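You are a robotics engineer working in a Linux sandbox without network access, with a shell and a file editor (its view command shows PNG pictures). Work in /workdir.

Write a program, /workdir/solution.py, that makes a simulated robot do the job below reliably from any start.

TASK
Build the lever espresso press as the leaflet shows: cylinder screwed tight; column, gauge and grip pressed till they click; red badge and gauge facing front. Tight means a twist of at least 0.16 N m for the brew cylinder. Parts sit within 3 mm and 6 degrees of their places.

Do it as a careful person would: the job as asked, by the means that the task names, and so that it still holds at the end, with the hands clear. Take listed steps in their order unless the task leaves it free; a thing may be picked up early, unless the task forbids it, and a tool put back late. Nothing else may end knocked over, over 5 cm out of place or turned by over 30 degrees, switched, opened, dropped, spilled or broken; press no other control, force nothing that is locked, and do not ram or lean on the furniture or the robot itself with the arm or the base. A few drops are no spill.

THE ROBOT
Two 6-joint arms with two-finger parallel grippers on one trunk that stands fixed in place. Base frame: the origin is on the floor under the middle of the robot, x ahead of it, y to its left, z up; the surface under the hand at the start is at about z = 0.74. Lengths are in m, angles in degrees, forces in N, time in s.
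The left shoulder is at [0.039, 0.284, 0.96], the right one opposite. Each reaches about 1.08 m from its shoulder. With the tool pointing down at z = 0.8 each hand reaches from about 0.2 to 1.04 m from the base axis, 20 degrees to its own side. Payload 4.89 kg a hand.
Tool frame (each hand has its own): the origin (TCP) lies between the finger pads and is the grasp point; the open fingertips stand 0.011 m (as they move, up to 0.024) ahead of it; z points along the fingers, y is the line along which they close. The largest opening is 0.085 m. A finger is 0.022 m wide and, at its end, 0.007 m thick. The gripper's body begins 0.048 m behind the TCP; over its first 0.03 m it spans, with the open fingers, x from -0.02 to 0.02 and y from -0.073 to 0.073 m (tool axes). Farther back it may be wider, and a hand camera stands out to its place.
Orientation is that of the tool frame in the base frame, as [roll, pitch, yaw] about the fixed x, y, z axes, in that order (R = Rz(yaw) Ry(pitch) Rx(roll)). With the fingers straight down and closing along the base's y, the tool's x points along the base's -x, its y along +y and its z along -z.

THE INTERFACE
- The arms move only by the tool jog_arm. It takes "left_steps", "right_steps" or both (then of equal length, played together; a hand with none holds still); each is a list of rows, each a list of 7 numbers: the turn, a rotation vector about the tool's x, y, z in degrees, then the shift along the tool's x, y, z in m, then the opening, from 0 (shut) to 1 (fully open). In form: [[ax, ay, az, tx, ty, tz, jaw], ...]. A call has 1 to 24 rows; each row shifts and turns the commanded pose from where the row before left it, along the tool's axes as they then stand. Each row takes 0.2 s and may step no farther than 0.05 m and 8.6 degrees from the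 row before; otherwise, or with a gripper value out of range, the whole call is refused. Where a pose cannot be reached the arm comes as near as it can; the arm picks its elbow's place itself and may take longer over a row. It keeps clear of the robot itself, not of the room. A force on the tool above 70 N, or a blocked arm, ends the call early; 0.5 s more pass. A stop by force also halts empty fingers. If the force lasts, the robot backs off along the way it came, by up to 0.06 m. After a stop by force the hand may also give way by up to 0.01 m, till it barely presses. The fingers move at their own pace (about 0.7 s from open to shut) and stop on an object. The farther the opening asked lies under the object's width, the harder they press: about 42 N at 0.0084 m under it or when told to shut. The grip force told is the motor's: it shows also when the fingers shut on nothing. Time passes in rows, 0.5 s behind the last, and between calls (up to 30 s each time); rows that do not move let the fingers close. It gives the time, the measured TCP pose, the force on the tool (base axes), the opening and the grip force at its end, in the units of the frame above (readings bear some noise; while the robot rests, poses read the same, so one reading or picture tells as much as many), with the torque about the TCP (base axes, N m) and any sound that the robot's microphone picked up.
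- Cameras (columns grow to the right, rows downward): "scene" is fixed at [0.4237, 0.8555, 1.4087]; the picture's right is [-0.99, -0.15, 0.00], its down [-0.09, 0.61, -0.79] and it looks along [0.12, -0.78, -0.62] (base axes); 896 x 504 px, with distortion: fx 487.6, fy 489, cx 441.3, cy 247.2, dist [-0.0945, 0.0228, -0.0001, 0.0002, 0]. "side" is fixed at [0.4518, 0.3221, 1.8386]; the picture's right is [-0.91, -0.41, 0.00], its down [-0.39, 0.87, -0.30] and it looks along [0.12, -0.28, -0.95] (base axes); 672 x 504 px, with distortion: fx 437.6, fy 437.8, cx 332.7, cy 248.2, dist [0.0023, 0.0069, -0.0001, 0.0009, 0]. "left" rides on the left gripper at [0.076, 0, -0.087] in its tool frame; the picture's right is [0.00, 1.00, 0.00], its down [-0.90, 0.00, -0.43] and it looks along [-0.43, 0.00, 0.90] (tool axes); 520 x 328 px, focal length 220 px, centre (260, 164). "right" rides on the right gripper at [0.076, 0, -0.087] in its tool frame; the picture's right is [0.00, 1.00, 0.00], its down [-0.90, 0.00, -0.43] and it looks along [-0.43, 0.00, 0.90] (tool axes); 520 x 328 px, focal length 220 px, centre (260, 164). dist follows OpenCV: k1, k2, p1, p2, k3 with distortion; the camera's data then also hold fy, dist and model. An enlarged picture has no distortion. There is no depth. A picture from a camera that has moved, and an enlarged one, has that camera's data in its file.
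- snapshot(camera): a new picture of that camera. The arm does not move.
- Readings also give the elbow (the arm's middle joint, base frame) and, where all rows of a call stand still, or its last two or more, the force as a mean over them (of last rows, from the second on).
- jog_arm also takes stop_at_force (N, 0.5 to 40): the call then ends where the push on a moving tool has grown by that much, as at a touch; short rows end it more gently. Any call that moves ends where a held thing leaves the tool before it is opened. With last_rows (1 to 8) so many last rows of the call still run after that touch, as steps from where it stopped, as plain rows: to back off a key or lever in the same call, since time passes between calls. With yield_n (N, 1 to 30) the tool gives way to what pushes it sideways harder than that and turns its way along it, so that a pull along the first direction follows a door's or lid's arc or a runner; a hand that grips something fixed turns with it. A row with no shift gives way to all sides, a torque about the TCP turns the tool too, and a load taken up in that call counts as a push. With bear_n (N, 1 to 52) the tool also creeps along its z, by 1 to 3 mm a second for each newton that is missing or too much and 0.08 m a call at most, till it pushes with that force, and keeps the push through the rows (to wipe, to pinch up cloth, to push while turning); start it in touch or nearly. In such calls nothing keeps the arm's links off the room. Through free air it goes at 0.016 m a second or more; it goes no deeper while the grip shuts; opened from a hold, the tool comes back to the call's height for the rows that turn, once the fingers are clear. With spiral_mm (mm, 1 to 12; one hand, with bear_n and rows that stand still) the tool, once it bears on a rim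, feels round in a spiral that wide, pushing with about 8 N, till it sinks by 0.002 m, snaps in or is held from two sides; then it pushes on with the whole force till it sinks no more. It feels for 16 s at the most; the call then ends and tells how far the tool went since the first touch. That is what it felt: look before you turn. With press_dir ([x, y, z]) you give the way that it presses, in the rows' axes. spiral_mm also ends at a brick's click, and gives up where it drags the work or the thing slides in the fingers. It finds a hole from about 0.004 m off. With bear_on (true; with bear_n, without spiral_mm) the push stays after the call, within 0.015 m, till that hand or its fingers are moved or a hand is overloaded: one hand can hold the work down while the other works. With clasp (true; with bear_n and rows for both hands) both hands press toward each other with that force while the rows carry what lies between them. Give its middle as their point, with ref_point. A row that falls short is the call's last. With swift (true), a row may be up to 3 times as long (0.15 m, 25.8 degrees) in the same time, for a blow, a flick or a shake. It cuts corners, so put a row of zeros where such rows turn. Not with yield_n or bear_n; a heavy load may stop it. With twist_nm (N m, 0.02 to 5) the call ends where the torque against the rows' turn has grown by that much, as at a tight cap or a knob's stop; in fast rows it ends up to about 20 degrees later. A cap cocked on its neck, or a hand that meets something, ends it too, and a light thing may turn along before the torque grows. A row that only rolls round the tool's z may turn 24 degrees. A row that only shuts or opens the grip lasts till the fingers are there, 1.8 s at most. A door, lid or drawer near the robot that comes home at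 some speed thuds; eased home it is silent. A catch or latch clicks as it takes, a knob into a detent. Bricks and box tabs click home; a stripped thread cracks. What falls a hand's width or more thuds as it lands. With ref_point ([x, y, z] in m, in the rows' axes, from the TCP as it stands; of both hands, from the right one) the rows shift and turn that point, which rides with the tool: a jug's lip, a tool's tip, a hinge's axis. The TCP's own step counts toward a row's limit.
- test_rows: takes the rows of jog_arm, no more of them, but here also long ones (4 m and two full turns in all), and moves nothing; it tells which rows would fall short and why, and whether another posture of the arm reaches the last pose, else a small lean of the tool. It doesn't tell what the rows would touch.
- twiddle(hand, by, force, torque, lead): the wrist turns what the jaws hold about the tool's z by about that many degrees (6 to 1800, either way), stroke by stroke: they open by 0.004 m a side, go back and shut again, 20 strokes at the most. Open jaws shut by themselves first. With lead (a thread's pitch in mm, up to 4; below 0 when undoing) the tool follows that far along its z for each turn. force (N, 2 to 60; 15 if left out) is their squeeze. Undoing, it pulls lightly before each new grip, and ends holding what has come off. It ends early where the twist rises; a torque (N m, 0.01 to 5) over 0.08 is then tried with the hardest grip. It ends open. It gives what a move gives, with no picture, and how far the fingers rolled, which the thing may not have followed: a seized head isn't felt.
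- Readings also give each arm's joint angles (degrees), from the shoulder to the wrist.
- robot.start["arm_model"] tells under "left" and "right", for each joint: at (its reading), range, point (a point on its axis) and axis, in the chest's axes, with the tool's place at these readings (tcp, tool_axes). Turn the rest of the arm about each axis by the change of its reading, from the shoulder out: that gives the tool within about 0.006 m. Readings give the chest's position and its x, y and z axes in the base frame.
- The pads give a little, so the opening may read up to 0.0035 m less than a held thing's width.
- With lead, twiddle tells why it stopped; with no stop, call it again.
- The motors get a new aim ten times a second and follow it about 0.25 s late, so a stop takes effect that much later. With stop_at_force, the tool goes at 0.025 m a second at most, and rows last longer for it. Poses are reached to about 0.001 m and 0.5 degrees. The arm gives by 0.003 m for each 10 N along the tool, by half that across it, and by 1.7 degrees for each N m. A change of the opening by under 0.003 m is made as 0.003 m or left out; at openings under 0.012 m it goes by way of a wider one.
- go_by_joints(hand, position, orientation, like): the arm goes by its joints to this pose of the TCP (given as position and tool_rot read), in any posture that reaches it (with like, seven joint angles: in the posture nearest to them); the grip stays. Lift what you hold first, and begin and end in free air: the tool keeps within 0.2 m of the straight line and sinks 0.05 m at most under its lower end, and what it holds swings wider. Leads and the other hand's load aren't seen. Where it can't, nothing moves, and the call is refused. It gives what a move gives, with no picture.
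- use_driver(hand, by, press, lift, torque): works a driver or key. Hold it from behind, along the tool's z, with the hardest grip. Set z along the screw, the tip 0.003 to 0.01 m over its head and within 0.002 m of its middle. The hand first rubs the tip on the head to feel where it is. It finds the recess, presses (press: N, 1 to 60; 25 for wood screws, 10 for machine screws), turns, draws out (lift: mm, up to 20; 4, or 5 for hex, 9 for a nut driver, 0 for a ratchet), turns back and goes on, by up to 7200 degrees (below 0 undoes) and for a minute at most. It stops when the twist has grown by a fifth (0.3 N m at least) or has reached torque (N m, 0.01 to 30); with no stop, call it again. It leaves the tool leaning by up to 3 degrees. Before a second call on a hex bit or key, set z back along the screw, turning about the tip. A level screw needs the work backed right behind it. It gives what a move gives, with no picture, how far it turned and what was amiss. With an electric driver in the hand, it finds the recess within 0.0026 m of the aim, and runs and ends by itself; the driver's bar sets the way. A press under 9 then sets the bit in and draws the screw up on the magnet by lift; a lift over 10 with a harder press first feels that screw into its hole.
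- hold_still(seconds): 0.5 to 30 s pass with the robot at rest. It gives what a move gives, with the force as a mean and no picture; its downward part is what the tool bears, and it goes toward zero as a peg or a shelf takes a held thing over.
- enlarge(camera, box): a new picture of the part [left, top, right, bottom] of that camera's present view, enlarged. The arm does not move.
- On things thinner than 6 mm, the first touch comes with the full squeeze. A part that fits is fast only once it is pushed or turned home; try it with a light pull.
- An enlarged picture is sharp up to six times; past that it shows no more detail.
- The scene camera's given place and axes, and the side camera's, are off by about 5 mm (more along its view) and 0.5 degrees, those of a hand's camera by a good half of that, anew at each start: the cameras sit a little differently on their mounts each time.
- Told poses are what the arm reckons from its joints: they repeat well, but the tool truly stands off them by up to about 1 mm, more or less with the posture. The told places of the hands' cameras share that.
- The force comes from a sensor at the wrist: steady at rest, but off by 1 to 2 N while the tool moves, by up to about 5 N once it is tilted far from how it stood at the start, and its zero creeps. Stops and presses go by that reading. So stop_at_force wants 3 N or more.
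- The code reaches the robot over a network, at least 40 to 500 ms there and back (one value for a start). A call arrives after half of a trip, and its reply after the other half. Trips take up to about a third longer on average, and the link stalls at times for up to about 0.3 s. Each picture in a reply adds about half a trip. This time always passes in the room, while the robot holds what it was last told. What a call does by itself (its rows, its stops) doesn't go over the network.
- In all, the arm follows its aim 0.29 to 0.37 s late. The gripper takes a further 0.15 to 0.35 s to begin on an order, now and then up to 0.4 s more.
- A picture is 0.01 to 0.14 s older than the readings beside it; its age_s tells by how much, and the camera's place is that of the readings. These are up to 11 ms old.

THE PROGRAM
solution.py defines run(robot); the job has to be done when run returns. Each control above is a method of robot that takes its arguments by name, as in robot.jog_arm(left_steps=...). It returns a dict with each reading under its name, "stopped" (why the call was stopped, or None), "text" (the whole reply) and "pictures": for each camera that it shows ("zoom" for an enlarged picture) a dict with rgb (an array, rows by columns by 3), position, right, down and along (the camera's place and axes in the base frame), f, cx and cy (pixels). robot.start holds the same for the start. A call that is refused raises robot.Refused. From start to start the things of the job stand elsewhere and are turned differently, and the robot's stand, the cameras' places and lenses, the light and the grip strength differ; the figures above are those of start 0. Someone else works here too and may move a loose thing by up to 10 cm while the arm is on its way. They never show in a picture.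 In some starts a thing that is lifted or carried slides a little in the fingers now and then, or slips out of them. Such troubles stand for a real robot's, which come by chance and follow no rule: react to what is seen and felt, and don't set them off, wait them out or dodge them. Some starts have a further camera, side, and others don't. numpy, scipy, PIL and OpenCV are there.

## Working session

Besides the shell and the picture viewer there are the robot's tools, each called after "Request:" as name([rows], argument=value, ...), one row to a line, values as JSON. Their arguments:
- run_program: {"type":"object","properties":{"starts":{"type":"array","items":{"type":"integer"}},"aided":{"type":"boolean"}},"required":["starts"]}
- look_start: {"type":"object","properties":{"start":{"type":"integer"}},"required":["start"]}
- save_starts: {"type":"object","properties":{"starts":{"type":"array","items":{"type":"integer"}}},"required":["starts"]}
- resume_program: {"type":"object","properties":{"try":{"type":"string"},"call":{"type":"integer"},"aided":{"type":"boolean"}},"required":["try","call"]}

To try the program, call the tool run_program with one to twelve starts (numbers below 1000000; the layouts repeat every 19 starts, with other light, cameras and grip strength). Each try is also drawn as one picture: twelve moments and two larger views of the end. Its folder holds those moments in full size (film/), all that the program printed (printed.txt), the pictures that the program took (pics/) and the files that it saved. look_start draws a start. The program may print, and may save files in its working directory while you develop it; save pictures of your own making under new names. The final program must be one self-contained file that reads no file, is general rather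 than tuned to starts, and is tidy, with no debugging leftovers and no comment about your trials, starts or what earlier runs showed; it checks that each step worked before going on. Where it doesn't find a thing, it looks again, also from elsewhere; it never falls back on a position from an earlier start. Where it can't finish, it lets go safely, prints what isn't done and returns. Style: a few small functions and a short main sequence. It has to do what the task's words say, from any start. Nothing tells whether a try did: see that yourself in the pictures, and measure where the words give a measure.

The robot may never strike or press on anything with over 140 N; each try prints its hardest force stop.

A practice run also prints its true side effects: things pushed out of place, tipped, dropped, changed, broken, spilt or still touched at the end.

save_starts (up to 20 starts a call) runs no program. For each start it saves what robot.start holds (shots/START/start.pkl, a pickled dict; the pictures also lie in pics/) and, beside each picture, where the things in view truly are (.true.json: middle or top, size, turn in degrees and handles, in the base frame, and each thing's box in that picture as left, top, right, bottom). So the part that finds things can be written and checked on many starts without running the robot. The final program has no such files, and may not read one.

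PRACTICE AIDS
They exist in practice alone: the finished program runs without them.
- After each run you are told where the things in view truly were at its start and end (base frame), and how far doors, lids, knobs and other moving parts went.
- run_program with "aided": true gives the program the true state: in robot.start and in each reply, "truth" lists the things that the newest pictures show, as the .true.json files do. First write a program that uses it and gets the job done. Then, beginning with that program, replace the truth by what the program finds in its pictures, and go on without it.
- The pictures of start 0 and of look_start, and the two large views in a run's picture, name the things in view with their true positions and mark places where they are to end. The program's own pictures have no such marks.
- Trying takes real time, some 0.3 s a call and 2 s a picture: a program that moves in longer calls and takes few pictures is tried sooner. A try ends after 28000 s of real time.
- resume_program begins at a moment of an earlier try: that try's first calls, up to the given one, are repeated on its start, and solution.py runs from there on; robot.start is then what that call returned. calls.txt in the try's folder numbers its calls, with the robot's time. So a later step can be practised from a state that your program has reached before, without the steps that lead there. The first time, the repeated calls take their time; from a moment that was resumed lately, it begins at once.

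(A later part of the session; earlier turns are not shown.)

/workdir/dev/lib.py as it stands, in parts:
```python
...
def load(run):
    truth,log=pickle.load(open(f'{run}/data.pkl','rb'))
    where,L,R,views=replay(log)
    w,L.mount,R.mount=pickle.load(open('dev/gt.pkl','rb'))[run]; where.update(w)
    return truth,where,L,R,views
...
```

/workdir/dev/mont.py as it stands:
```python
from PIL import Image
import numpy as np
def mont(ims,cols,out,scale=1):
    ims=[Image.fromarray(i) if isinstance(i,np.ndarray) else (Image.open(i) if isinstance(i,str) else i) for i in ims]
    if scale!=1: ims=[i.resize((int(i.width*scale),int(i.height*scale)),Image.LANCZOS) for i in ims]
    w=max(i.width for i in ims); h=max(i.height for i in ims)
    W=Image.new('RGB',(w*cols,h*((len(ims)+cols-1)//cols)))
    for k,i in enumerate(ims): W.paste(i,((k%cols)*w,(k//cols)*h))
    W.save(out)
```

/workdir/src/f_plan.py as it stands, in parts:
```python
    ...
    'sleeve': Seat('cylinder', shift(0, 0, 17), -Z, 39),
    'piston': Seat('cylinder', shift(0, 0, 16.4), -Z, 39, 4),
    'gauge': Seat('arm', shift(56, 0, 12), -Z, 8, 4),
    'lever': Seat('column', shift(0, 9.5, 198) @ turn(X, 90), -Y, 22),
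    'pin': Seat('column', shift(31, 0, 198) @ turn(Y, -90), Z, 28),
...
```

```bash
cd /workdir && cat src/d_vision.py src/e_search.py
```

```text
# ---------------------------------------------------------------- fitting shapes to pictures

class View:
    """A hand camera's picture, with the grippers as they stood."""

    def __init__(self, picture, hand):
        self.hand, self.rgb, self.f = hand, picture['rgb'], picture['f']
        self.centre = np.array([picture['cx'], picture['cy']]) - 0.5
        self.told = frame(picture['position'], picture['down'], picture['along'])
        self.image = cv2.GaussianBlur(np.sqrt(self.rgb.astype(np.float32) + 4), (0, 0), 0.8)
        self.grain = 0.4 + 2.5 * np.median(norm(self.image[:, 2:] - self.image[:, :-2], axis=2))
        self.grippers = [(gripper(round(min(h.width, 85))), h.tool) for h in (hand, hand.other)]

    @cached_property
    def tints(self):
        """Per pixel: log(red / green), log(blue / green) and log brightness, against the table's."""
        log = np.log(cv2.blur(self.rgb, (3, 3)) + 4.0) - self.hand.table_colour
        return np.dstack([log[..., 0] - log[..., 1], log[..., 2] - log[..., 1], log.mean(2)]).astype(np.float32)

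    @property
    def camera(self):
        return self.told @ self.hand.mount

    def pixels(self, points):
        return points[..., :2] / np.maximum(points[..., 2:], 1e-3) * self.f + self.centre

    def inside(self, uv, margin=3):
        return ((uv > margin) & (uv < np.array(self.rgb.shape[1::-1]) - 1 - margin)).all(-1)

    def triangles(self, where):
        """All that may hide something, in the camera's frame."""
        things = [(SHAPES[name], T) for name, T in where.items() if name not in BULK] + self.grippers
        tris = np.concatenate([apply(inv(self.camera) @ T, shape.tris) for shape, T in things])
        return tris[tris[..., 2].min(1) > 0.02]


SLIDES = np.array([s for s in product(np.linspace(-1, 1, 15), repeat=2) if norm(s) < 1.01])
LOOSE, FLAT = (10, 10, 10, 10, 10, 10), (0.03, 0.03, 10, 10, 10, 0.1)


def edge_profiles(view, uv, along, span):
    """Offsets s (px) across the edges at uv and, for each edge and offset, how steeply the picture changes there."""
    s = np.arange(-np.ceil(span) - 2, np.ceil(span) + 2.1, 0.5)
    across = uv[:, None] + s[:, None] * (along[:, ::-1] * (1, -1))[:, None]
    profile = sum(cv2.remap(view.image, (across + t * along[:, None]).astype(np.float32), None, cv2.INTER_LINEAR,
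                            borderMode=cv2.BORDER_REPLICATE) for t in (-3, -1, 1, 3)) / 4
    return s[:-4] + 1, norm(profile[:, 4:] - profile[:, :-4], axis=2) / view.grain


def match_edges(view, points, tangents, weights, reach):
    """Pairs edge points (camera frame) with edges in the picture: their planes of sight, strength and weight."""
    uv = view.pixels(points)
    along = view.pixels(points + tangents * MM) - uv
    weights = weights * view.inside(uv) * (norm(along, axis=1) > 0.3 * MM * view.f / points[:, 2])
    span = max(reach * view.f / max(np.median(points[:, 2]), 0.05), 2.5)
    normal, rows = unit(along[:, ::-1] * (1, -1)), np.arange(len(uv))
    s, slope = edge_profiles(view, uv, unit(along), span)
    s, low, mid, high = s[1:-1], slope[:, :-2], slope[:, 1:-1], slope[:, 2:]
    peaks = np.where((mid >= low) & (mid > high), mid ** 2 / (mid ** 2 + 1), 0).astype(np.float32)
    # The slide of the whole outline that meets the most edges tells each point where to look.
    blurred = cv2.GaussianBlur(cv2.dilate(peaks, np.ones((1, int(span / 4) * 2 + 1))), (0, 1), 1 + span / 5)
    offsets = SLIDES * span @ normal.T
    support = blurred[rows, np.rint((offsets - s[0]) * 2).astype(int).clip(0, len(s) - 1)] @ weights
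    expected = offsets[(support * (1 - 0.15 * (SLIDES ** 2).sum(1))).argmax()]
    best = rows, (peaks * np.exp(-6 * ((s - expected[:, None]) / span) ** 2)).argmax(1)
    offset = s[best[1]] + 0.25 * ((low - high) / np.minimum(low - 2 * mid + high, -1e-6))[best].clip(-2, 2)
    found = (uv + offset[:, None] * normal - view.centre) / view.f
    strength = peaks[best] / (1 + (3 * (offset - expected) / span) ** 2) ** 2
    return unit(np.column_stack([normal, -(normal * found).sum(1)])), peaks[best], weights, strength


def visible_edges(view, where, names):
    """Points, tangents and weights (base frame) of the edges of these things that the view should show."""
    tris, rows = view.triangles(where), []
    for name in names:
        shape, T = SHAPES[name], where[name]
        k = shape.edges(inv(view.camera) @ T, tris)
        rows.append(np.column_stack([apply(T, shape.points[k]), shape.tangents[k] @ T[:3, :3].T, shape.weights[k]]))
    return np.vstack(rows)


def fit(views, where, groups, reaches, doubt=LOOSE, slack=(0.05, 0.2), calibrate=False):
    """Moves each group of things, as one body, till its edges lie on those in the views.

    reaches (mm): how far edges are sought, round by round. doubt (degrees about, mm along the base's axes) and
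    slack (degrees, mm): how far a group and a camera may be off. Returns the share and the amount of edge found.
    """
    hands = list({view.hand: None for view in views})
    mounts = [hand.mount for hand in hands]
    centres = [apply(where[group[0]], SHAPES[group[0]].middle) for group in groups]
    spread = np.vstack([np.broadcast_to(doubt, (len(groups), 6)), *[np.repeat(slack, 3)] * len(hands)])
    spread = (spread * np.repeat([np.pi / 180, MM], 3)).ravel()
    total = np.zeros(len(spread))
    for reach in np.array(reaches) * MM:
        seen = [[visible_edges(view, where, group) for group in groups] for view in views]
        moves = [np.eye(4) for _ in groups]
        for _ in range(3):
            H, b, score = np.diag(spread ** -2.0), total / spread ** 2, np.zeros((len(groups), 2))
            for (v, view), g in product(enumerate(views), range(len(groups))):
                edges, C = seen[v][g], view.camera
                if len(edges):
                    points = apply(moves[g], edges[:, :3])
                    local = apply(inv(C), points)
                    planes, strength, weight, trust = match_edges(view, local, edges[:, 3:6] @ (inv(C) @ moves[g])[:3, :3].T, edges[:, 6], reach)
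                    miss, normals = (planes * local).sum(1), planes @ C[:3, :3].T
                    J = np.hstack([np.cross(points - centres[g], normals), normals, np.cross(planes, local), -planes])
                    k = np.r_[6 * g + np.arange(6), 6 * (len(groups) + hands.index(view.hand)) + np.arange(6)]
                    blur = np.maximum(0.4 * MM, np.abs(local[:, 2]) / view.f)
                    w = weight * trust / (2 * blur) ** 2
                    H[np.ix_(k, k)] += J.T @ (J * w[:, None])
                    b[k] += J.T @ (w * miss)
                    score[g] += (weight * strength) @ (np.abs(miss) < blur), weight.sum()
            step = -np.linalg.solve(H, b)
            total += step
            moves = [twist(x, centre) @ move for x, centre, move in zip(step.reshape(-1, 6), centres, moves)]
            for hand, x in zip(hands, step.reshape(-1, 6)[len(groups):]):
                hand.mount = hand.mount @ twist(x)
        for group, move in zip(groups, moves):
            where.update({name: move @ where[name] for name in group})
    if not calibrate:
        for hand, mount in zip(hands, mounts):
            hand.mount = mount
    return score[:, 0] / (score[:, 1] + 10), score[:, 0] / len(views)


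def shoot(hand, centre, radius):
    """An enlarged picture of the ball round centre."""
    x, y, z = apply(inv(hand.tool @ CAMERA), centre)
    half = np.clip(radius * 220 / max(z, 0.01), 27.4, 163) * np.array([520 / 328, 1])
    middle = np.clip(np.array([x, y]) * 220 / max(z, 0.01) + (260, 164), half, (520, 328) - half)
    reply = hand.robot.enlarge(camera=hand.name, box=[*(middle - half).tolist(), *(middle + half).tolist()])
    return View(reply['pictures']['zoom'], hand)


def aim(eye, centre, up=X):
    """The tool's pose that puts its camera at eye, looking at centre."""
    return frame(eye, up, centre - eye) @ inv(CAMERA)


def look(hand, centre, radius, count=2, distance=0.3, slants=(25, 38), ups=(X, X + Y, X - Y)):
    """Views of the ball round centre from `count` different sides."""
    rays = [turn(Z, a)[:3, :3] @ turn(Y, s)[:3, 2] for a, s in product(range(0, 360, 30), slants)]
    options = [(ray, aim(centre + ray * distance, centre, up)) for ray, up in product(rays, ups)]
    blocks, views, used = hand.obstacles(), [], []
    while len(views) < count:
        options.sort(key=lambda o: gap(hand.tool, o[1])[0] + 0.004 * (gap(hand.tool, o[1])[1] + angle(o[1][:3, 2], -Z)))
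        for ray, T in options:
            sight = centre + np.linspace(radius + 0.02, distance, 12)[:, None] * ray
            if (all(angle(ray, other) > 34 for other in used) and distances(sight, *blocks).min() > 0.01
                    and clearance(hand.side, T, hand.width, blocks) > 0.025 and hand.route(T)):
                hand.go(T, still=2)
                views.append(shoot(hand, centre, radius))
                used.append(ray)
                break
        else:
            break
    return views


# ---------------------------------------------------------------- searching the table

def likeness(tints, colour):
    """From 0 to 1: how well these tints suit a colour, and how much better than the background."""
    def near(name):
        mean, spread = np.split(np.float32(COLOURS[name]), 2)
        return np.exp(-0.5 * (((tints - mean) / spread) ** 2).sum(-1))
    return near(colour) / (near(colour) + 0.03 + 0.5 * sum(map(near, {'wood', 'board', 'floor'} - {colour})))


class Layers:
    """The views laid over each other in level planes: an edge or colour stays sharp at its true height."""

    def __init__(self, views, where, low=(0.15, -0.76), high=(1.15, 0.66), cell=3 * MM):
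        self.low, self.cell, self.size = np.array(low), cell, np.rint(np.subtract(high, low) / cell).astype(int)
        self.levels, self.tints, self.edges, self.maps = TABLE + np.arange(0, 0.081, 2.6 * cell), [], [], {}
        self.open = np.ones(self.size, bool)
        images = [cv2.GaussianBlur(np.dstack([view.image, view.tints]), (0, 0), view.f * cell) for view in views]
        for z in self.levels:
            total = sum(self.lay(view, image, z) for view, image in zip(views, images))
            mean = (total[..., :5] / np.maximum(total[..., 5:], 1)).astype(np.float32)
            self.tints.append(mean[..., :3])
            self.edges.append(cv2.GaussianBlur(mean[..., 3:], (0, 0), 0.7))
            self.open &= total[..., 5] + (z > TABLE) > 0
        for name, T in where.items():
            self.erase(name, T)

    def lay(self, view, image, z):
        """Per cell: tint, edge direction (as a doubled angle) and 1, all where the view covers it."""
        cells = np.dstack([*(np.indices(self.size) * self.cell + self.low[:, None, None]), np.full(self.size, z)])
        uv = view.pixels(apply(inv(view.camera), cells)).astype(np.float32)
        flat = np.dstack([cv2.remap(part.copy(), uv, None, cv2.INTER_LINEAR) for part in np.split(image, 2, 2)])
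        dx, dy = np.gradient(flat[..., :3], axis=(0, 1))
        xx, yy, xy = (dx * dx).sum(2), (dy * dy).sum(2), (dx * dy).sum(2)
        scale = xx + yy + 0.45 ** 2
        values = np.dstack([flat[..., 3:], (yy - xx) / scale, -2 * xy / scale, np.ones_like(xx)])
        return values * view.inside(uv, 5)[..., None]

    def map(self, level, kind):
        """How well each cell of a level suits a colour, or an edge in one of twelve directions."""
        if (level, kind) not in self.maps:
            if kind in COLOURS:
                values = likeness(self.tints[level], kind)
            else:
                values = self.edges[level] @ np.float32([np.cos(kind * np.pi / 6), np.sin(kind * np.pi / 6)])
            self.maps[level, kind] = values * self.open
        return self.maps[level, kind]

    def scores(self, points, kinds, weights):
        """For each cell: how well these samples suit when they are shifted there."""
        total, (n, m) = np.zeros(self.size, np.float32), self.size
        levels = np.abs(points[:, 2:] - self.levels).argmin(1)
        for (i, j), level, kind, weight in zip(np.rint(points[:, :2] / self.cell).astype(int), levels, kinds, weights):
            if abs(i) < n and abs(j) < m:
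                part = total[max(-i, 0):n - max(i, 0), max(-j, 0):m - max(j, 0)]
                cv2.scaleAdd(self.map(level, kind)[max(i, 0):n + min(i, 0), max(j, 0):m + min(j, 0)], weight, part, part)
        return total

    def guesses(self, name, T, yaws):
        """The best place, and its score, of a thing that rests like T, for each of these turns."""
        shape, eye = SHAPES[name], pose(Z * (TABLE + 0.5)) @ DOWN @ T
        tris = apply(eye, shape.tris)
        edges = spread_out(shape.edges(eye, tris), 56 + int(150 * shape.radius), shape.weights)
        skin = np.flatnonzero(in_sight(apply(eye, shape.skin), tris) & (shape.normals @ T[2, :3] > 0.3))[:20]
        weights = [1 / len(edges)] * len(edges) + [0.5 / len(skin)] * len(skin)
        for yaw in yaws:
            P = turn(Z, yaw) @ T
            along = shape.tangents[edges] @ P[:3, :3].T
            kinds = np.rint(np.arctan2(along[:, 1], along[:, 0]) * 12 / np.pi).astype(int) % 12
            points = apply(P, np.vstack([shape.points[edges], shape.skin[skin]]))
            scores = self.scores(points, [*kinds, *shape.colours[skin]], weights)
            yield scores.max(), pose(self.peak(scores)) @ P

    def peak(self, scores):
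        return np.append(self.low + np.array(np.unravel_index(scores.argmax(), scores.shape)) * self.cell, 0)

    def outline(self, points):
        """The cells that these points span, and those next to them."""
        cells = ((points[:, :2] - self.low) / self.cell)[:, ::-1].astype(np.int32)
        mask = cv2.fillConvexPoly(np.zeros(self.size, np.uint8), cv2.convexHull(cells), 1)
        return cv2.dilate(mask, np.ones((3, 3))) > 0

    def erase(self, name, T):
        """Takes a known thing out of the search, or for the table all that lies beyond it."""
        if name == 'table':
            self.open &= self.outline(apply(T, np.array([*product((-0.6, 0.6), (-0.42, 0.4), [0])])))
        elif name not in ('foot', *BOARDS):
            self.open &= ~self.outline(apply(T, BULK.get(name, SHAPES[name]).hull))
        self.maps = {}


def spread_out(indices, count, weights):
    total = np.cumsum(weights[indices])
    return indices[np.searchsorted(total, (np.arange(count) + 0.5) / count * total[-1])]


def resting(name, up, height=TABLE):
    """The pose of a thing that has its middle over the origin and this axis up, and touches that height."""
    T = inv(frame((0, 0, 0), X + Y if abs(up[2]) > 0.5 else Z, up)) @ pose(-SHAPES[name].middle)
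    return pose(Z * (height - apply(T, SHAPES[name].points)[:, 2].min())) @ T


def candidates(layers, name):
    """A few likely poses of a loose part for each way that it may rest, no two alike."""
    shape, kept = SHAPES[name], []
    for up in RESTS[name]:
        upright = name in ROUND and abs(up[2]) == 1
        span = 180 if name in TWOFOLD and abs(up[2]) == 1 else 360
        yaws = [0] if upright else np.arange(0, span, min(15, 0.45 / shape.radius))
        found = [*layers.guesses(name, resting(name, up, TABLE if name == 'foot' else BOARD - 0.003), yaws)]
        for lean in (0.25, 0.5) if upright else ():
            found += layers.guesses(name, resting(name, up + lean * X), range(0, 360, 45))
        wanted = len(kept) + (2 if kept and up[2] < -0.5 else 4)
        for _, T in sorted(found, key=lambda guess: -guess[0]):
            if len(kept) < wanted and all(max(np.divide(offset(name, T, P), (0.005, 18))) > 1 for P in kept):
                kept.append(T)
    return kept


def symmetries(name, count=24):
    n = count if name in ROUND else 2 if name in TWOFOLD else 1
    return [turn(Z, 360 * k / n) for k in range(n)]


def offset(name, A, B):
    """Distance and angle between two poses of a part, not counting turns that leave it the same."""
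    distance = norm(apply(A, SHAPES[name].middle) - apply(B, SHAPES[name].middle))
    return distance, angle(A[:3, 2], B[:3, 2]) if name in ROUND else min(gap(A @ S, B)[1] for S in symmetries(name))


def colour_match(views, where, name):
    """How well the colours of a thing show in the views; each colour counts alike."""
    shape, scores = SHAPES[name], {}
    for view in views:
        points = apply(inv(view.camera) @ where[name], shape.skin)
        uv = view.pixels(points)
        seen = view.inside(uv) & in_sight(points, view.triangles(where))
        for colour in set(shape.colours[seen]):
            u, v = np.rint(uv[seen & (shape.colours == colour)]).astype(int).T
            scores.setdefault(colour, []).extend(likeness(view.tints[v, u], colour))
    return np.mean([np.mean(s) for s in scores.values() if len(s) > 5] or [0])


def best_fit(views, where, name, starts, doubt=LOOSE):
    """Fits a thing from each of these poses and keeps the best. Returns how well its edges and colours suit."""
    results = []
    for T in starts:
        middle = apply(T, SHAPES[name].middle)
        showing = [view for view in views if view.inside(view.pixels(apply(inv(view.camera), middle)), 15)]
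        showing = sorted(showing, key=lambda view: norm(view.camera[:3, 3] - middle) / view.f)[:4]
        nearby = {other: P for other, P in where.items() if gap(P, T)[0] < 0.25} | {name: T}
        if showing:
            (share,), (amount,) = fit(showing, nearby, [[name]], (10, 5, 2.5, 1.2), doubt)
            colours = colour_match(showing, nearby, name)
            usual = (0.09 if RESTS[name][0][2] else 0.04) * nearby[name][2, :3] @ RESTS[name][0]
            results.append((share + 0.4 * colours + 0.25 * np.log(amount + 1) + usual, nearby[name], share, colours))
    _, where[name], share, colours = max(results, key=lambda result: result[0], default=(0, starts[0], 0, 0))
    global DEBUG; DEBUG = results
    return share, colours


def find_furniture(views, where):
    """Finds the table, the leaflet, the two boards and the foot."""
    layers, boards = Layers(views, {}), []

    def best(name, swing):
        guesses = layers.guesses(name, pose(Z * TABLE), range(-90 - swing, -89 + swing, 3))
        return max(guesses, key=lambda guess: guess[0])[1]
    top = (np.max([layers.map(0, colour) for colour in ('wood', 'board', 'green')], 0) - 0.3) * layers.open
    covered = cv2.boxFilter(top, -1, (int(1.2 / layers.cell), int(0.8 / layers.cell)), borderType=cv2.BORDER_CONSTANT)
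    where['table'] = pose(layers.peak(covered) + Z * TABLE) @ turn(Z, -90)
    layers.erase('table', where['table'])
    where['leaflet'] = best('leaflet', 36)
    layers.erase('leaflet', where['leaflet'])
    best_fit(views, where, 'foot', candidates(layers, 'foot'), FLAT)
    for name in BOARDS:
        boards.append(best(name, 21))
        layers.open &= ~layers.outline(apply(boards[-1], SHAPES[name].hull))
        layers.maps = {}
    where.update(zip(BOARDS, sorted(boards, key=lambda T: -T[1, 3])))


def find_parts(views, where, names):
    """Finds these loose parts, each in the room that the ones before it leave."""
    before = {name: where.pop(name) for name in names if name in where}
    layers = Layers(views, where)
    for name in names:
        starts = candidates(layers, name) + [T for other, T in before.items() if other == name]
        if best_fit(views, where, name, starts, FLAT if name == 'foot' else LOOSE)[0] > 0.45:
            layers.erase(name, where[name])


def find_near(views, where, name):
    """Finds a part in close views of the place where it is thought to be."""
    old = where.pop(name)
    middle, reach = apply(old, SHAPES[name].middle)[:2], SHAPES[name].radius + 0.035
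    layers = Layers(views, {}, middle - reach, middle + reach, 1.7 * MM)
    return best_fit(views, where, name, [old, *candidates(layers, name)], FLAT if name == 'foot' else LOOSE)
```

```bash
cd /workdir && cat dev/dbg.py dev/mk.sh dev/lib.py; ls runs
```

```text
# ---- dev helpers
import pickle, time, os, traceback
np.set_printoptions(suppress=True,precision=2,linewidth=180)
TRUE={'foot':'press foot','pan':'drip pan','grate':'drip grate','beaker':'enamel beaker','column':'column','arm':'brew arm','basket':'press basket','plate':'shower plate','cylinder':'brew cylinder','sleeve':'heat sleeve','piston':'piston','gauge':'pressure gauge','lever':'lever','pin':'hinge pin','grip':'lever grip','frame board':'frame board','lever board':'lever board','leaflet':'press leaflet'}
NAME={v:k for k,v in TRUE.items()}
def from_truth(n,t):
    R=turn(Z,t['yaw'])@turn(X,t['tilt'])
    return pose(np.array(t['centre'])-R[:3,:3]@SHAPES[n].middle,R[:3,:3])
class Spy:
    """records pictures + truth"""
    me=None
    def __init__(s,robot):
        s.robot=robot; s.start=robot.start; s.Refused=robot.Refused; s.truth={}; s.log=[]; s.state={}; s.tag=''; s.calls=0; s.scenes=[]; s.note(robot.start); Spy.me=s
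    def note(s,r):
        for t in r.get('truth') or []:
            if t['name'] in NAME: s.truth[NAME[t['name']]]=t
        s.state.update({k:v for k,v in r.items() if k.startswith(('left_','right_','clock'))})
    def __getattr__(s,name):
        def call(**kw):
            s.calls+=1
            r=getattr(s.robot,name)(**kw); s.note(r)
            if name in('enlarge','snapshot'):
                s.log.append(dict(tag=s.tag,hand=kw['camera'],picture=list(r['pictures'].values())[0],state=dict(s.state),truth={NAME[t['name']]:t for t in r.get('truth') or [] if t['name'] in NAME}))
            else:
                said=[l for l in r['text'].split('\n') if not l.startswith(('left_','right_','clock','chest')) and 'joints allow' not in l]
                if any(w in l for l in said for w in('sound','click','thud','crack','heard')): print(f'   [{s.calls}] SOUND',said)
            return r
        return call
def draw(view, where, names, scale=1, gamma=0.75):
    im = cv2.resize((255 * (view.rgb / 255.) ** gamma).astype(np.uint8), None, fx=scale, fy=scale, interpolation=cv2.INTER_CUBIC)
    if names:
        uv = (view.pixels(apply(inv(view.camera), visible_edges(view, where, names)[:, :3])) + 0.5) * scale - 0.5
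        for u, v in uv:
            if abs(u) < 5000 and abs(v) < 5000: cv2.circle(im, (int(u * 16), int(v * 16)), 12, (255, 0, 255), -1, cv2.LINE_AA, 4)
    return im
def LOG(msg,views=(),names=(),before=None,text=None):
    s=Spy.me
    if s is None: return
    if views:
        where=views[0].hand.where; n=names[0]
        s.scenes.append(dict(tag=s.tag,msg=msg,call=s.calls,names=list(names),where=dict(where),truth=dict(s.truth),views=[dict(hand=v.hand.name,rgb=v.rgb,f=v.f,centre=v.centre,told=v.told,mount=v.hand.mount,grippers=[(g.width,T) for g,T in v.grippers],table_colour=v.hand.table_colour) for v in views]))
        if before is not None:
            D=inv(before)@where[n]
            msg+=f' moved {apply(D,SHAPES[n].middle)*1000-SHAPES[n].middle*1000} {Rotation.from_matrix(D[:3,:3]).as_rotvec(degrees=True)}'
        if n in s.truth and s.log and n in s.log[-1]['truth']: msg+=f' vs truth {np.round((apply(where[n],SHAPES[n].middle)-s.truth[n]["centre"])*1000,1)} tilt {s.truth[n]["tilt"]}'
        cv2.imwrite(f'v{s.calls:04d}_{s.tag}_{msg.split()[0]}.jpg',np.hstack([draw(v,where,[m for m in names if m in where]) for v in views[:3]])[...,::-1])
    if text: msg+=' '+' | '.join(l.split('; the commanded')[0].replace('the force on the tool changed by as much as was asked','force') for l in text['text'].split('\n') if l and not l.startswith(('left_','right_','clock','chest')) and 'joints allow' not in l)[:200]
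    print(f'[{s.calls}] {s.tag}: {msg}',flush=True)
def two_hands(robot):
    where={}
    L,R=Hand(robot,'left',where),Hand(robot,'right',where); L.other,R.other=R,L
    return where,L,R
def replay(log):
    class Rb: start=log[0]['state']
    where,L,R=two_hands(Rb); views=[]
    for e in log:
        L.read(e['state']); R.read(e['state'])
        v=View(e['picture'],L if e['hand']=='left' else R); v.tag=e['tag']; v.truth=e['truth']; views.append(v)
    return where,L,R,views
KEEP=('jaw','mount','held','grasp','table_colour','tool','width','force')
def save(hands,label):
    s=Spy.me; pickle.dump((s.calls,hands[0].where,[{k:getattr(h,k) for k in KEEP} for h in hands],s.state,s.truth),open(f'state_{label}.pkl','wb'))
def restore(robot,blob):
    import base64
    calls,w,hs,state,truth=pickle.loads(base64.b64decode(blob)); robot.calls=calls; robot.start=state; robot.state=dict(state); robot.truth=truth
    where,L,R=two_hands(robot); where.update(w)
    for h,d in zip((L,R),hs): h.__dict__.update(d)
    return where,L,R
_g=gripper
@lru_cache(None)
def gripper(width):
    g=_g(width); g.width=width; return g
class Cam: pass
def scene_views(sc):
    out=[]; cams={}
    for d in sc['views']:
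        c=cams.setdefault(d['hand'],Cam()); c.name=d['hand']; c.mount=d['mount']; c.table_colour=d['table_colour']; c.other=c; c.width=85; c.tool=np.eye(4)
        v=View(dict(rgb=d['rgb'],f=d['f'],cx=d['centre'][0]+.5,cy=d['centre'][1]+.5,position=d['told'][:3,3],down=d['told'][:3,1],along=d['told'][:3,2]),c)
        v.grippers=[(gripper(w),T) for w,T in d['grippers']]; out.append(v)
    return out
#!/bin/bash
# mk.sh script [run label]  -> solution.py (optionally with the state to resume from)
cd /workdir; cat src/*.py dev/dbg.py "$1" > solution.py
if [ -n "$2" ]; then python3 - "$2" "$3" <<'P'
import sys,base64,pickle
b=open(f'runs/{sys.argv[1]}/state_{sys.argv[2]}.pkl','rb').read()
open('solution.py','a').write(f"\nBLOB={base64.b64encode(b)!r}\nFROM={sys.argv[2]!r}\n"); print('resume',sys.argv[1],'call',pickle.loads(b)[0])
P
else echo -e "\nBLOB=FROM=None" >> solution.py; fi
import sys,glob,os
sys.path.insert(0,'dev')
from mont import mont
exec(''.join(open(f).read() for f in sorted(glob.glob('src/*.py')))+open('dev/dbg.py').read())
np.set_printoptions(suppress=True,precision=2,linewidth=180)
def load(run):
    truth,log=pickle.load(open(f'{run}/data.pkl','rb'))
    where,L,R,views=replay(log)
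    w,L.mount,R.mount=pickle.load(open('dev/gt.pkl','rb'))[run]; where.update(w)
    return truth,where,L,R,views
RUNS=sorted(glob.glob('runs/009_*')+glob.glob('runs/010_*'))
002_start0
003_start0
004_start0
005_start3
006_start4
007_start3
008_start9
009_start0
009_start7
010_start1
010_start10
010_start2
010_start3
010_start4
010_start5
010_start6
010_start8
010_start9
011_start1
012_start1
013_start1
014_start1
015_start1
016_start1
017_start1
018_start1
```

```bash
cd /workdir && cat runs/018_start1/printed.txt | cut -c1-200 | head -20; ls runs/018_start1; python3 - <<'E'
import pickle
sc=pickle.load(open('runs/018_start1/scenes.pkl','rb'))
for k,v in sc[-1]['truth'].items(): print(k,{a:b for a,b in v.items() if a not in('name','box')})
E
```

```text
[416] cylinder: inspect 0.79 0.71 moved [ 0.25  0.36 -0.81] [-0.22 -0.1   0.98] vs truth [ 0.3  0.1 -0.4] tilt 0
[416] cylinder: plan right(15,16)
[420] cylinder: pre-grasp 0.77 moved [ 0.36 -0.41  0.09] [ 0.03 -0.02  0.06] vs truth [ 0.9  0.1 -0.3] tilt 0
[427] cylinder: width 50.8 of 51.2 force [-0.6  0.1  0.3]
[435] cylinder: line up [0.77 0.73] moved [-0.23  0.58  1.88] [-0.06 -0.08  0.73] vs truth [0.3 0.1 0.6] tilt 1
[442] cylinder: line up [0.8  0.71] moved [-0.   -0.02 -0.61] [0.05 0.01 0.38] vs truth [-0.5 -0.3 -0.1] tilt 1
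[445] cylinder: advance left 6.4 [ 0.  -0.2 -1.8] 
[446] cylinder: advance left 4.5 [-0.3  0.1 -2.2] stopped in row 4 (right hand): force
[450] cylinder: stroke 90 z 917.7 force [ 0.9 -3.3  4.7] moment [-0.14 -0.14 -0.01] [0.   0.01 0.02] 
[458] cylinder: stroke 90 z 917.7 force [-0.4 -0.3  3.1] moment [-0.01 -0.02 -0.02] [-0.02  0.01  0.02] 
[466] cylinder: stroke 90 z 917.0 force [-0.5  0.1  5.1] moment [-0.02  0.06 -0.02] [-0.07  0.07  0.02] 
[471] cylinder: stroke 90 z 917.0 force [-0.5 -0.2  4.8] moment [-0.02  0.01 -0.02] [-0.02  0.09  0.04] 
[479] cylinder: stroke 90 z 918.1 force [0.2 0.4 3. ] moment [-0.03  0.04 -0.02] [-0.07  0.09  0.01] 
[487] cylinder: stroke 68 z 917.7 force [0.3 0.5 0.8] moment [-0.04  0.06 -0.02] [ 0.    0.04 -0.12] stopped in row 15 (right hand): the torque grew by the amount asked
[494] cylinder: stroke 13 z 918.0 force [0.2 0.7 0.9] moment [ 0.    0.01 -0.02] [-0.04  0.01 -0.11] stopped in row 10 (right hand): the torque grew by the amount asked
[499] cylinder: check [0.8  0.72] moved [-0.02  0.02 -0.04] [ 0.08 -0.04 -0.  ] vs truth [0.3 0.1 0.7] tilt 1
[506] sleeve: inspect 0.81 0.60 moved [0.64 0.22 1.35] [ 0.21 -1.49 -2.95] vs truth [ 0.   0.2 -0. ] tilt 0
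[506] sleeve: plan right(15,16)
[510] sleeve: pre-grasp 0.76 moved [ 0.26 -0.28  0.07] [-0.08 -0.12  0.01] vs truth [0.4 0.2 0.1] tilt 0
[513] sleeve: width 58.0 of 59 force [-0.7 -0.2  0.6]
calls.txt
film
film.png
pics
printed.txt
scenes.pkl
solution.py
state_cylinder.pkl
state_piston.pkl
state_sleeve.pkl
v0416_cylinder_inspect.jpg
v0420_cylinder_pre-grasp.jpg
v0435_cylinder_line.jpg
v0442_cylinder_line.jpg
v0499_cylinder_check.jpg
v0506_sleeve_inspect.jpg
v0510_sleeve_pre-grasp.jpg
v0521_sleeve_line.jpg
v0528_sleeve_line.jpg
v0541_sleeve_check.jpg
v0548_piston_inspect.jpg
v0552_piston_pre-grasp.jpg
v0567_piston_line.jpg
v0574_piston_line.jpg
v0587_piston_check.jpg
foot {'centre': [0.604, 0.033, 0.765], 'size': [0.12, 0.185, 0.05], 'yaw': -90.0, 'tilt': 0, 'foot_top_z': [0.74, 0.79]}
pan {'centre': [0.586, 0.034, 0.766], 'size': [0.056, 0.08, 0.016], 'yaw': -90.0, 'tilt': 0, 'foot_top_z': [0.758, 0.774]}
grate {'centre': [0.586, 0.033, 0.773], 'size': [0.056, 0.08, 0.009], 'yaw': -89.0, 'tilt': 0, 'foot_top_z': [0.769, 0.778]}
beaker {'centre': [0.586, 0.034, 0.803], 'size': [0.052, 0.051, 0.05], 'yaw': 58.0, 'tilt': 0, 'foot_top_z': [0.778, 0.828]}
arm {'centre': [0.618, 0.017, 0.869], 'size': [0.098, 0.127, 0.034], 'yaw': -90.0, 'tilt': 1, 'foot_top_z': [0.851, 0.887]}
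basket {'centre': [0.587, 0.033, 0.859], 'size': [0.049, 0.049, 0.031], 'yaw': 74.0, 'tilt': 1, 'foot_top_z': [0.843, 0.875]}
plate {'centre': [0.587, 0.033, 0.874], 'size': [0.047, 0.047, 0.009], 'yaw': -49.0, 'tilt': 1, 'foot_top_z': [0.869, 0.879]}
sleeve {'centre': [0.587, 0.033, 0.897], 'size': [0.059, 0.059, 0.03], 'yaw': -69.0, 'tilt': 1, 'foot_top_z': [0.882, 0.913]}
piston {'centre': [0.586, 0.033, 0.911], 'size': [0.038, 0.038, 0.065], 'yaw': 126.0, 'tilt': 1, 'foot_top_z': [0.878, 0.944]}
lever {'centre': [0.772, -0.234, 0.759], 'size': [0.012, 0.019, 0.158], 'yaw': 1.0, 'tilt': 90, 'foot_top_z': [0.749, 0.768]}
pin {'centre': [0.826, -0.308, 0.758], 'size': [0.018, 0.018, 0.044], 'yaw': -179.0, 'tilt': 90, 'foot_top_z': [0.747, 0.769]}
column {'centre': [0.662, 0.034, 0.863], 'size': [0.04, 0.036, 0.21], 'yaw': -90.0, 'tilt': 0, 'foot_top_z': [0.758, 0.968]}
cylinder {'centre': [0.586, 0.033, 0.893], 'size': [0.057, 0.057, 0.056], 'yaw': 178.0, 'tilt': 1, 'foot_top_z': [0.865, 0.922]}
gauge {'centre': [0.796, -0.361, 0.758], 'size': [0.04, 0.018, 0.058], 'yaw': 8.0, 'tilt': 90, 'foot_top_z': [0.749, 0.767]}
grip {'centre': [0.824, -0.186, 0.762], 'size': [0.026, 0.026, 0.08], 'yaw': 1.0, 'tilt': 90, 'foot_top_z': [0.747, 0.777]}
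lever board {'centre': [0.714, -0.251, 0.749], 'size': [0.26, 0.28, 0.019], 'yaw': -89.0, 'tilt': 0, 'foot_top_z': [0.74, 0.759]}
frame board {'centre': [0.682, 0.318, 0.757], 'size': [0.26, 0.28, 0.034], 'yaw': -90.0, 'tilt': 0, 'foot_top_z': [0.74, 0.774]}
leaflet {'centre': [1.038, -0.146, 0.873], 'size': [0.42, 0.193, 0.265], 'yaw': -81.0, 'tilt': 0, 'foot_top_z': [0.74, 1.005]}
```

View /workdir/runs/018_start1/film.png

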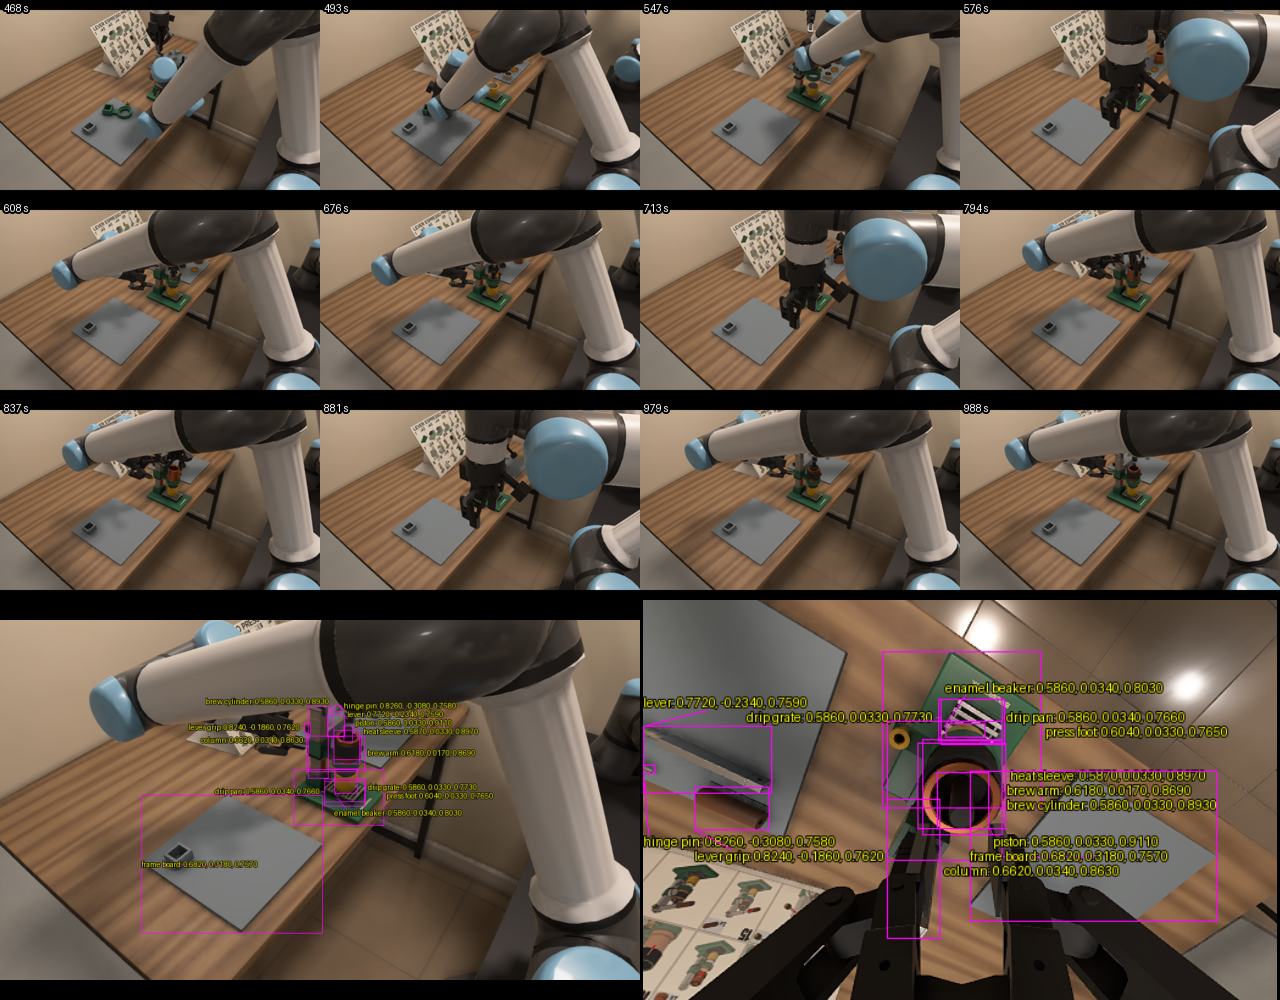

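```bash
cd /workdir && sed -i "s/'piston': Seat('cylinder', shift(0, 0, 16.4), -Z, 39, 4)/'piston': Seat('cylinder', shift(0, 0, 13.3), -Z, 42.5, 4)/" src/f_plan.py && bash dev/mk.sh dev/m1.py 018_start1 piston
```

```text
resume 018_start1 call 541
```

Request:
resume_program(try="018_start1", call=541, aided=true)

```text
start 1: the program ran to its end; ended at 1180 s after 148 calls; force stops 0; side effects: none; picture: runs/019_start1/film.png
truly, at the start (base frame, m): press foot middle [0.774, 0.033, 0.765], turned 42.0 degrees; drip pan middle [0.616, 0.45, 0.757], turned 6.0 degrees; drip grate middle [0.597, 0.318, 0.753], turned -90.0 degrees; enamel beaker middle [0.56, 0.217, 0.774], turned 75.0 degrees; brew arm middle [0.735, 0.244, 0.766], turned -61.0 degrees; press basket middle [0.607, -0.157, 0.764], turned 61.0 degrees; shower plate middle [0.614, -0.247, 0.753], turned -89.0 degrees; heat sleeve middle [0.703, -0.163, 0.764], turned -89.0 degrees; piston middle [0.69, -0.243, 0.782], turned 96.0 degrees; lever middle [0.772, -0.234, 0.759], turned 1.0 degrees; hinge pin middle [0.826, -0.308, 0.758], turned -179.0 degrees; column middle [0.835, 0.394, 0.763], turned -31.0 degrees; brew cylinder middle [0.638, -0.344, 0.777], turned -53.0 degrees; pressure gauge middle [0.796, -0.361, 0.758], turned 8.0 degrees; lever grip middle [0.824, -0.186, 0.762], turned 1.0 degrees; lever board middle [0.714, -0.251, 0.749], turned -89.0 degrees
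truly, at the end (base frame, m): press foot middle [0.604, 0.033, 0.765], turned -90.0 degrees; drip pan middle [0.586, 0.034, 0.766], turned -90.0 degrees; drip grate middle [0.586, 0.033, 0.773], turned -89.0 degrees; enamel beaker middle [0.586, 0.034, 0.803], turned 58.0 degrees; brew arm middle [0.618, 0.017, 0.869], turned -90.0 degrees; press basket middle [0.587, 0.033, 0.859], turned 74.0 degrees; shower plate middle [0.586, 0.033, 0.873], turned -49.0 degrees; heat sleeve middle [0.587, 0.033, 0.897], turned -69.0 degrees; piston middle [0.586, 0.033, 0.911], turned 134.0 degrees; lever middle [0.593, 0.034, 0.953], turned -90.0 degrees; hinge pin middle [0.826, -0.308, 0.758], turned -179.0 degrees; column middle [0.662, 0.034, 0.863], turned -90.0 degrees; brew cylinder middle [0.586, 0.033, 0.893], turned 178.0 degrees; pressure gauge middle [0.586, -0.023, 0.892], turned -89.0 degrees; lever grip middle [0.824, -0.186, 0.762], turned 1.0 degrees; frame board middle [0.682, 0.318, 0.757], turned -90.0 degrees
ft 0.0 [-0.6  2.1  2.2] the right tool went since the first touch: [-0.0003, -0.0001, -0.0007]
[578] piston: advance left -0.1 [-0.1  0.6  0.3] stopped in row 4 (right hand): force
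[583] piston: check [0.72 0.74] moved [-0.45 -0.42 -0.16] [-0.3  -0.03  0.  ] vs truth [0.  0.3 0.3] tilt 1
[590] gauge: inspect 0.65 0.52 moved [-2.   -0.25 -0.06] [ 1.19 14.7   1.59] vs truth [-0.8 -0.3 -0.7] tilt 90
[590] gauge: plan right(0,45) left(45,1)
[594] gauge: pre-grasp 0.56 moved [ 0.1   0.27 -0.  ] [-0.01  0.3  -0.09] vs truth [-0.7 -0.3 -0.4] tilt 90
[598] gauge: width 39.6 of 40.2 force [0.1 0.3 1. ]
[608] gauge: pre-grasp 0.72 moved [-0.31  0.36 -0.29] [-0.16  0.14 -0.02] vs truth [ 1.2 -0.3  0.6] tilt 45
[612] gauge: width 18.0 of 18 force [-1.6  1.2  2.1]
[623] gauge: line up [0.73 0.73] moved [ 0.55 -0.57 -0.47] [ 0.22 -4.02  0.09] vs truth [0.1 0.2 0.2] tilt 5
[630] gauge: line up [0.74 0.72] moved [0.29 0.01 0.15] [-0.33 -1.01 -0.08] vs truth [-0.4 -0.1  0.8] tilt 1
[636] gauge: advance left 3.4 [ 1.2 -0.8  0.1] 
[637] gauge: advance left 1.9 [ 0.4 -0.3  0.9] stopped in row 5 (left hand): force
[638] gauge: bear 15 z 920.7 force [-1.3  0.8 13.7] 
[639] gauge: bear 28 z 920.4 force [-3.5  2.8 27.9] 
   [640] SOUND ['heard: snap']
[640] gauge: bear 40 z 918.8 force [-5.6  3.8 36.9] heard: snap
[645] gauge: check [0.75 0.73] moved [ 0.33 -0.15  0.06] [-0.07  0.18  0.19] vs truth [-0.6 -0.1  0.4] tilt 1
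[651] lever: inspect 0.70 0.60 moved [-2.05 -3.38  1.41] [ -3.62  -0.49 -10.8 ] vs truth [-0.4 -0.4 -0.4] tilt 90
[651] lever: plan right(15,15)
[656] lever: pre-grasp 0.74 moved [ 0.08 -0.06 -0.31] [ 0.16  0.15 -0.02] vs truth [-0.3 -0.  -0.4] tilt 90
[662] lever: width 12.0 of 11.6 force [0.  0.5 0.8]
[671] lever: line up [0.83 0.66] moved [ 0.22 -0.23  0.06] [0.3  0.28 1.92] vs truth [-0.3 -0.1  0. ] tilt 90
[676] lever: line up [0.81 0.59] moved [0.18 0.37 0.03] [ 0.03 -0.04  0.31] vs truth [ 0.2 -0.5  0.2] tilt 90
[682] lever: advance left 17.9 [-0.1 -0.1 -0.2] 
[683] lever: advance left 6.0 [-0.2  0.6  0. ] 
[684] lever: advance left -0.5 [-0.5  0.   0.5] stopped in row 9 (right hand): force
[689] lever: check [0.77 0.73] moved [-0.98 -2.59 -0.37] [ 1.63 -0.63  1.02] vs truth [-0.6 -0.   0.4] tilt 92
Traceback (most recent call last):
  File "solution.py", line 1359, in run
    check(hand,name)
    ~~~~~^^^^^^^^^^^
  File "solution.py", line 1116, in check
    raise Trouble(f'the {name} does not sit right')
<run_path>.Trouble: the lever does not sit right
```

```bash
cd /workdir && head -16 runs/019_start1/printed.txt | cut -c1-220; ls runs/019_start1/*.jpg; python3 -c "
import cv2,numpy as np,glob
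a=[cv2.imread(f) for f in ['runs/019_start1/v0645_gauge_check.jpg','runs/019_start1/v0676_lever_line.jpg','runs/019_start1/v0689_lever_check.jpg']]
print([x.shape for x in a])
cv2.imwrite('t.jpg',np.vstack(a))"
```

```text
[548] piston: inspect 0.79 0.75 moved [ 5.83 -0.75  2.73] [ 2.88 11.84  3.79] vs truth [-0.1 -0.3  0.7] tilt 0
[548] piston: plan right(0,1)
[552] piston: pre-grasp 0.75 moved [ 0.22 -0.08 -0.06] [-0.21 -0.02  0.01] vs truth [ 0.1 -0.2  0.7] tilt 0
[555] piston: width 14.9 of 14.8 force [0.  0.  0.9]
[563] piston: line up [0.73 0.74] moved [-0.82  0.02  0.45] [ 0.61 -0.19 -0.15] vs truth [ 0.1 -0.8  1.8] tilt 1
[570] piston: line up [0.72 0.74] moved [ 0.36  0.31 -0.24] [0.13 0.02 0.13] vs truth [-0.8 -0.3  1.6] tilt 1
[576] piston: advance left 41.1 [0.  0.3 0.1] stopped in row 7 (right hand): force
[577] piston: spiral left 0.0 [-0.6  2.1  2.2] the right tool went since the first touch: [-0.0003, -0.0001, -0.0007]
[578] piston: advance left -0.1 [-0.1  0.6  0.3] stopped in row 4 (right hand): force
[583] piston: check [0.72 0.74] moved [-0.45 -0.42 -0.16] [-0.3  -0.03  0.  ] vs truth [0.  0.3 0.3] tilt 1
[590] gauge: inspect 0.65 0.52 moved [-2.   -0.25 -0.06] [ 1.19 14.7   1.59] vs truth [-0.8 -0.3 -0.7] tilt 90
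[590] gauge: plan right(0,45) left(45,1)
[594] gauge: pre-grasp 0.56 moved [ 0.1   0.27 -0.  ] [-0.01  0.3  -0.09] vs truth [-0.7 -0.3 -0.4] tilt 90
[598] gauge: width 39.6 of 40.2 force [0.1 0.3 1. ]
[608] gauge: pre-grasp 0.72 moved [-0.31  0.36 -0.29] [-0.16  0.14 -0.02] vs truth [ 1.2 -0.3  0.6] tilt 45
[612] gauge: width 18.0 of 18 force [-1.6  1.2  2.1]
runs/019_start1/v0548_piston_inspect.jpg
runs/019_start1/v0552_piston_pre-grasp.jpg
runs/019_start1/v0563_piston_line.jpg
runs/019_start1/v0570_piston_line.jpg
runs/019_start1/v0583_piston_check.jpg
runs/019_start1/v0590_gauge_inspect.jpg
runs/019_start1/v0594_gauge_pre-grasp.jpg
runs/019_start1/v0608_gauge_pre-grasp.jpg
runs/019_start1/v0623_gauge_line.jpg
runs/019_start1/v0630_gauge_line.jpg
runs/019_start1/v0645_gauge_check.jpg
runs/019_start1/v0651_lever_inspect.jpg
runs/019_start1/v0656_lever_pre-grasp.jpg
runs/019_start1/v0671_lever_line.jpg
runs/019_start1/v0676_lever_line.jpg
runs/019_start1/v0689_lever_check.jpg
[(328, 1040, 3), (328, 1040, 3), (328, 1040, 3)]
```

View /workdir/t.jpg

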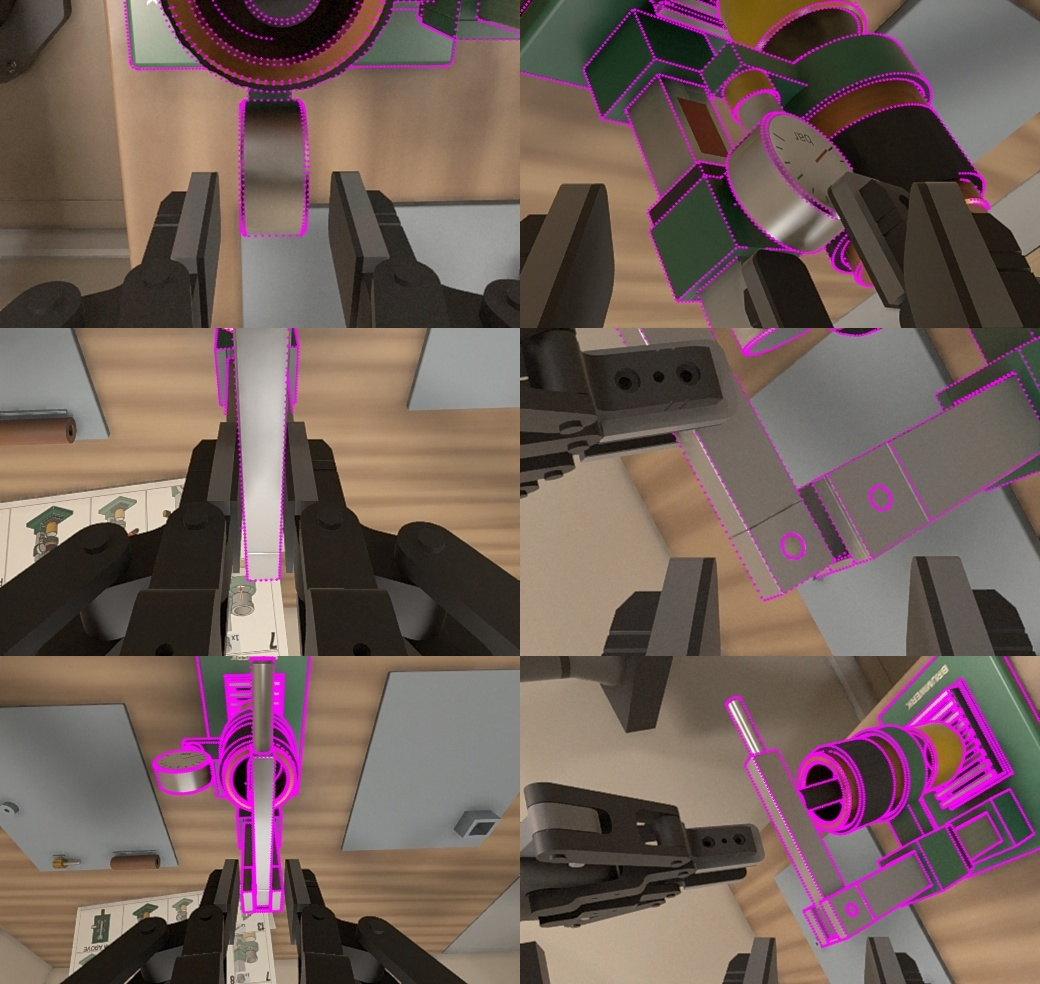

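```bash
cd /workdir && sed -i "s/'lever': Seat('column', shift(0, 9.5, 198) @ turn(X, 90), -Y, 22)/'lever': Seat('column', shift(z=197.6) @ turn(X, 91.5) @ shift(z=-9.5), -Y, 22)/" src/f_plan.py
bash dev/mk.sh dev/m1.py 019_start1 lever
```

```text
resume 019_start1 call 645
```

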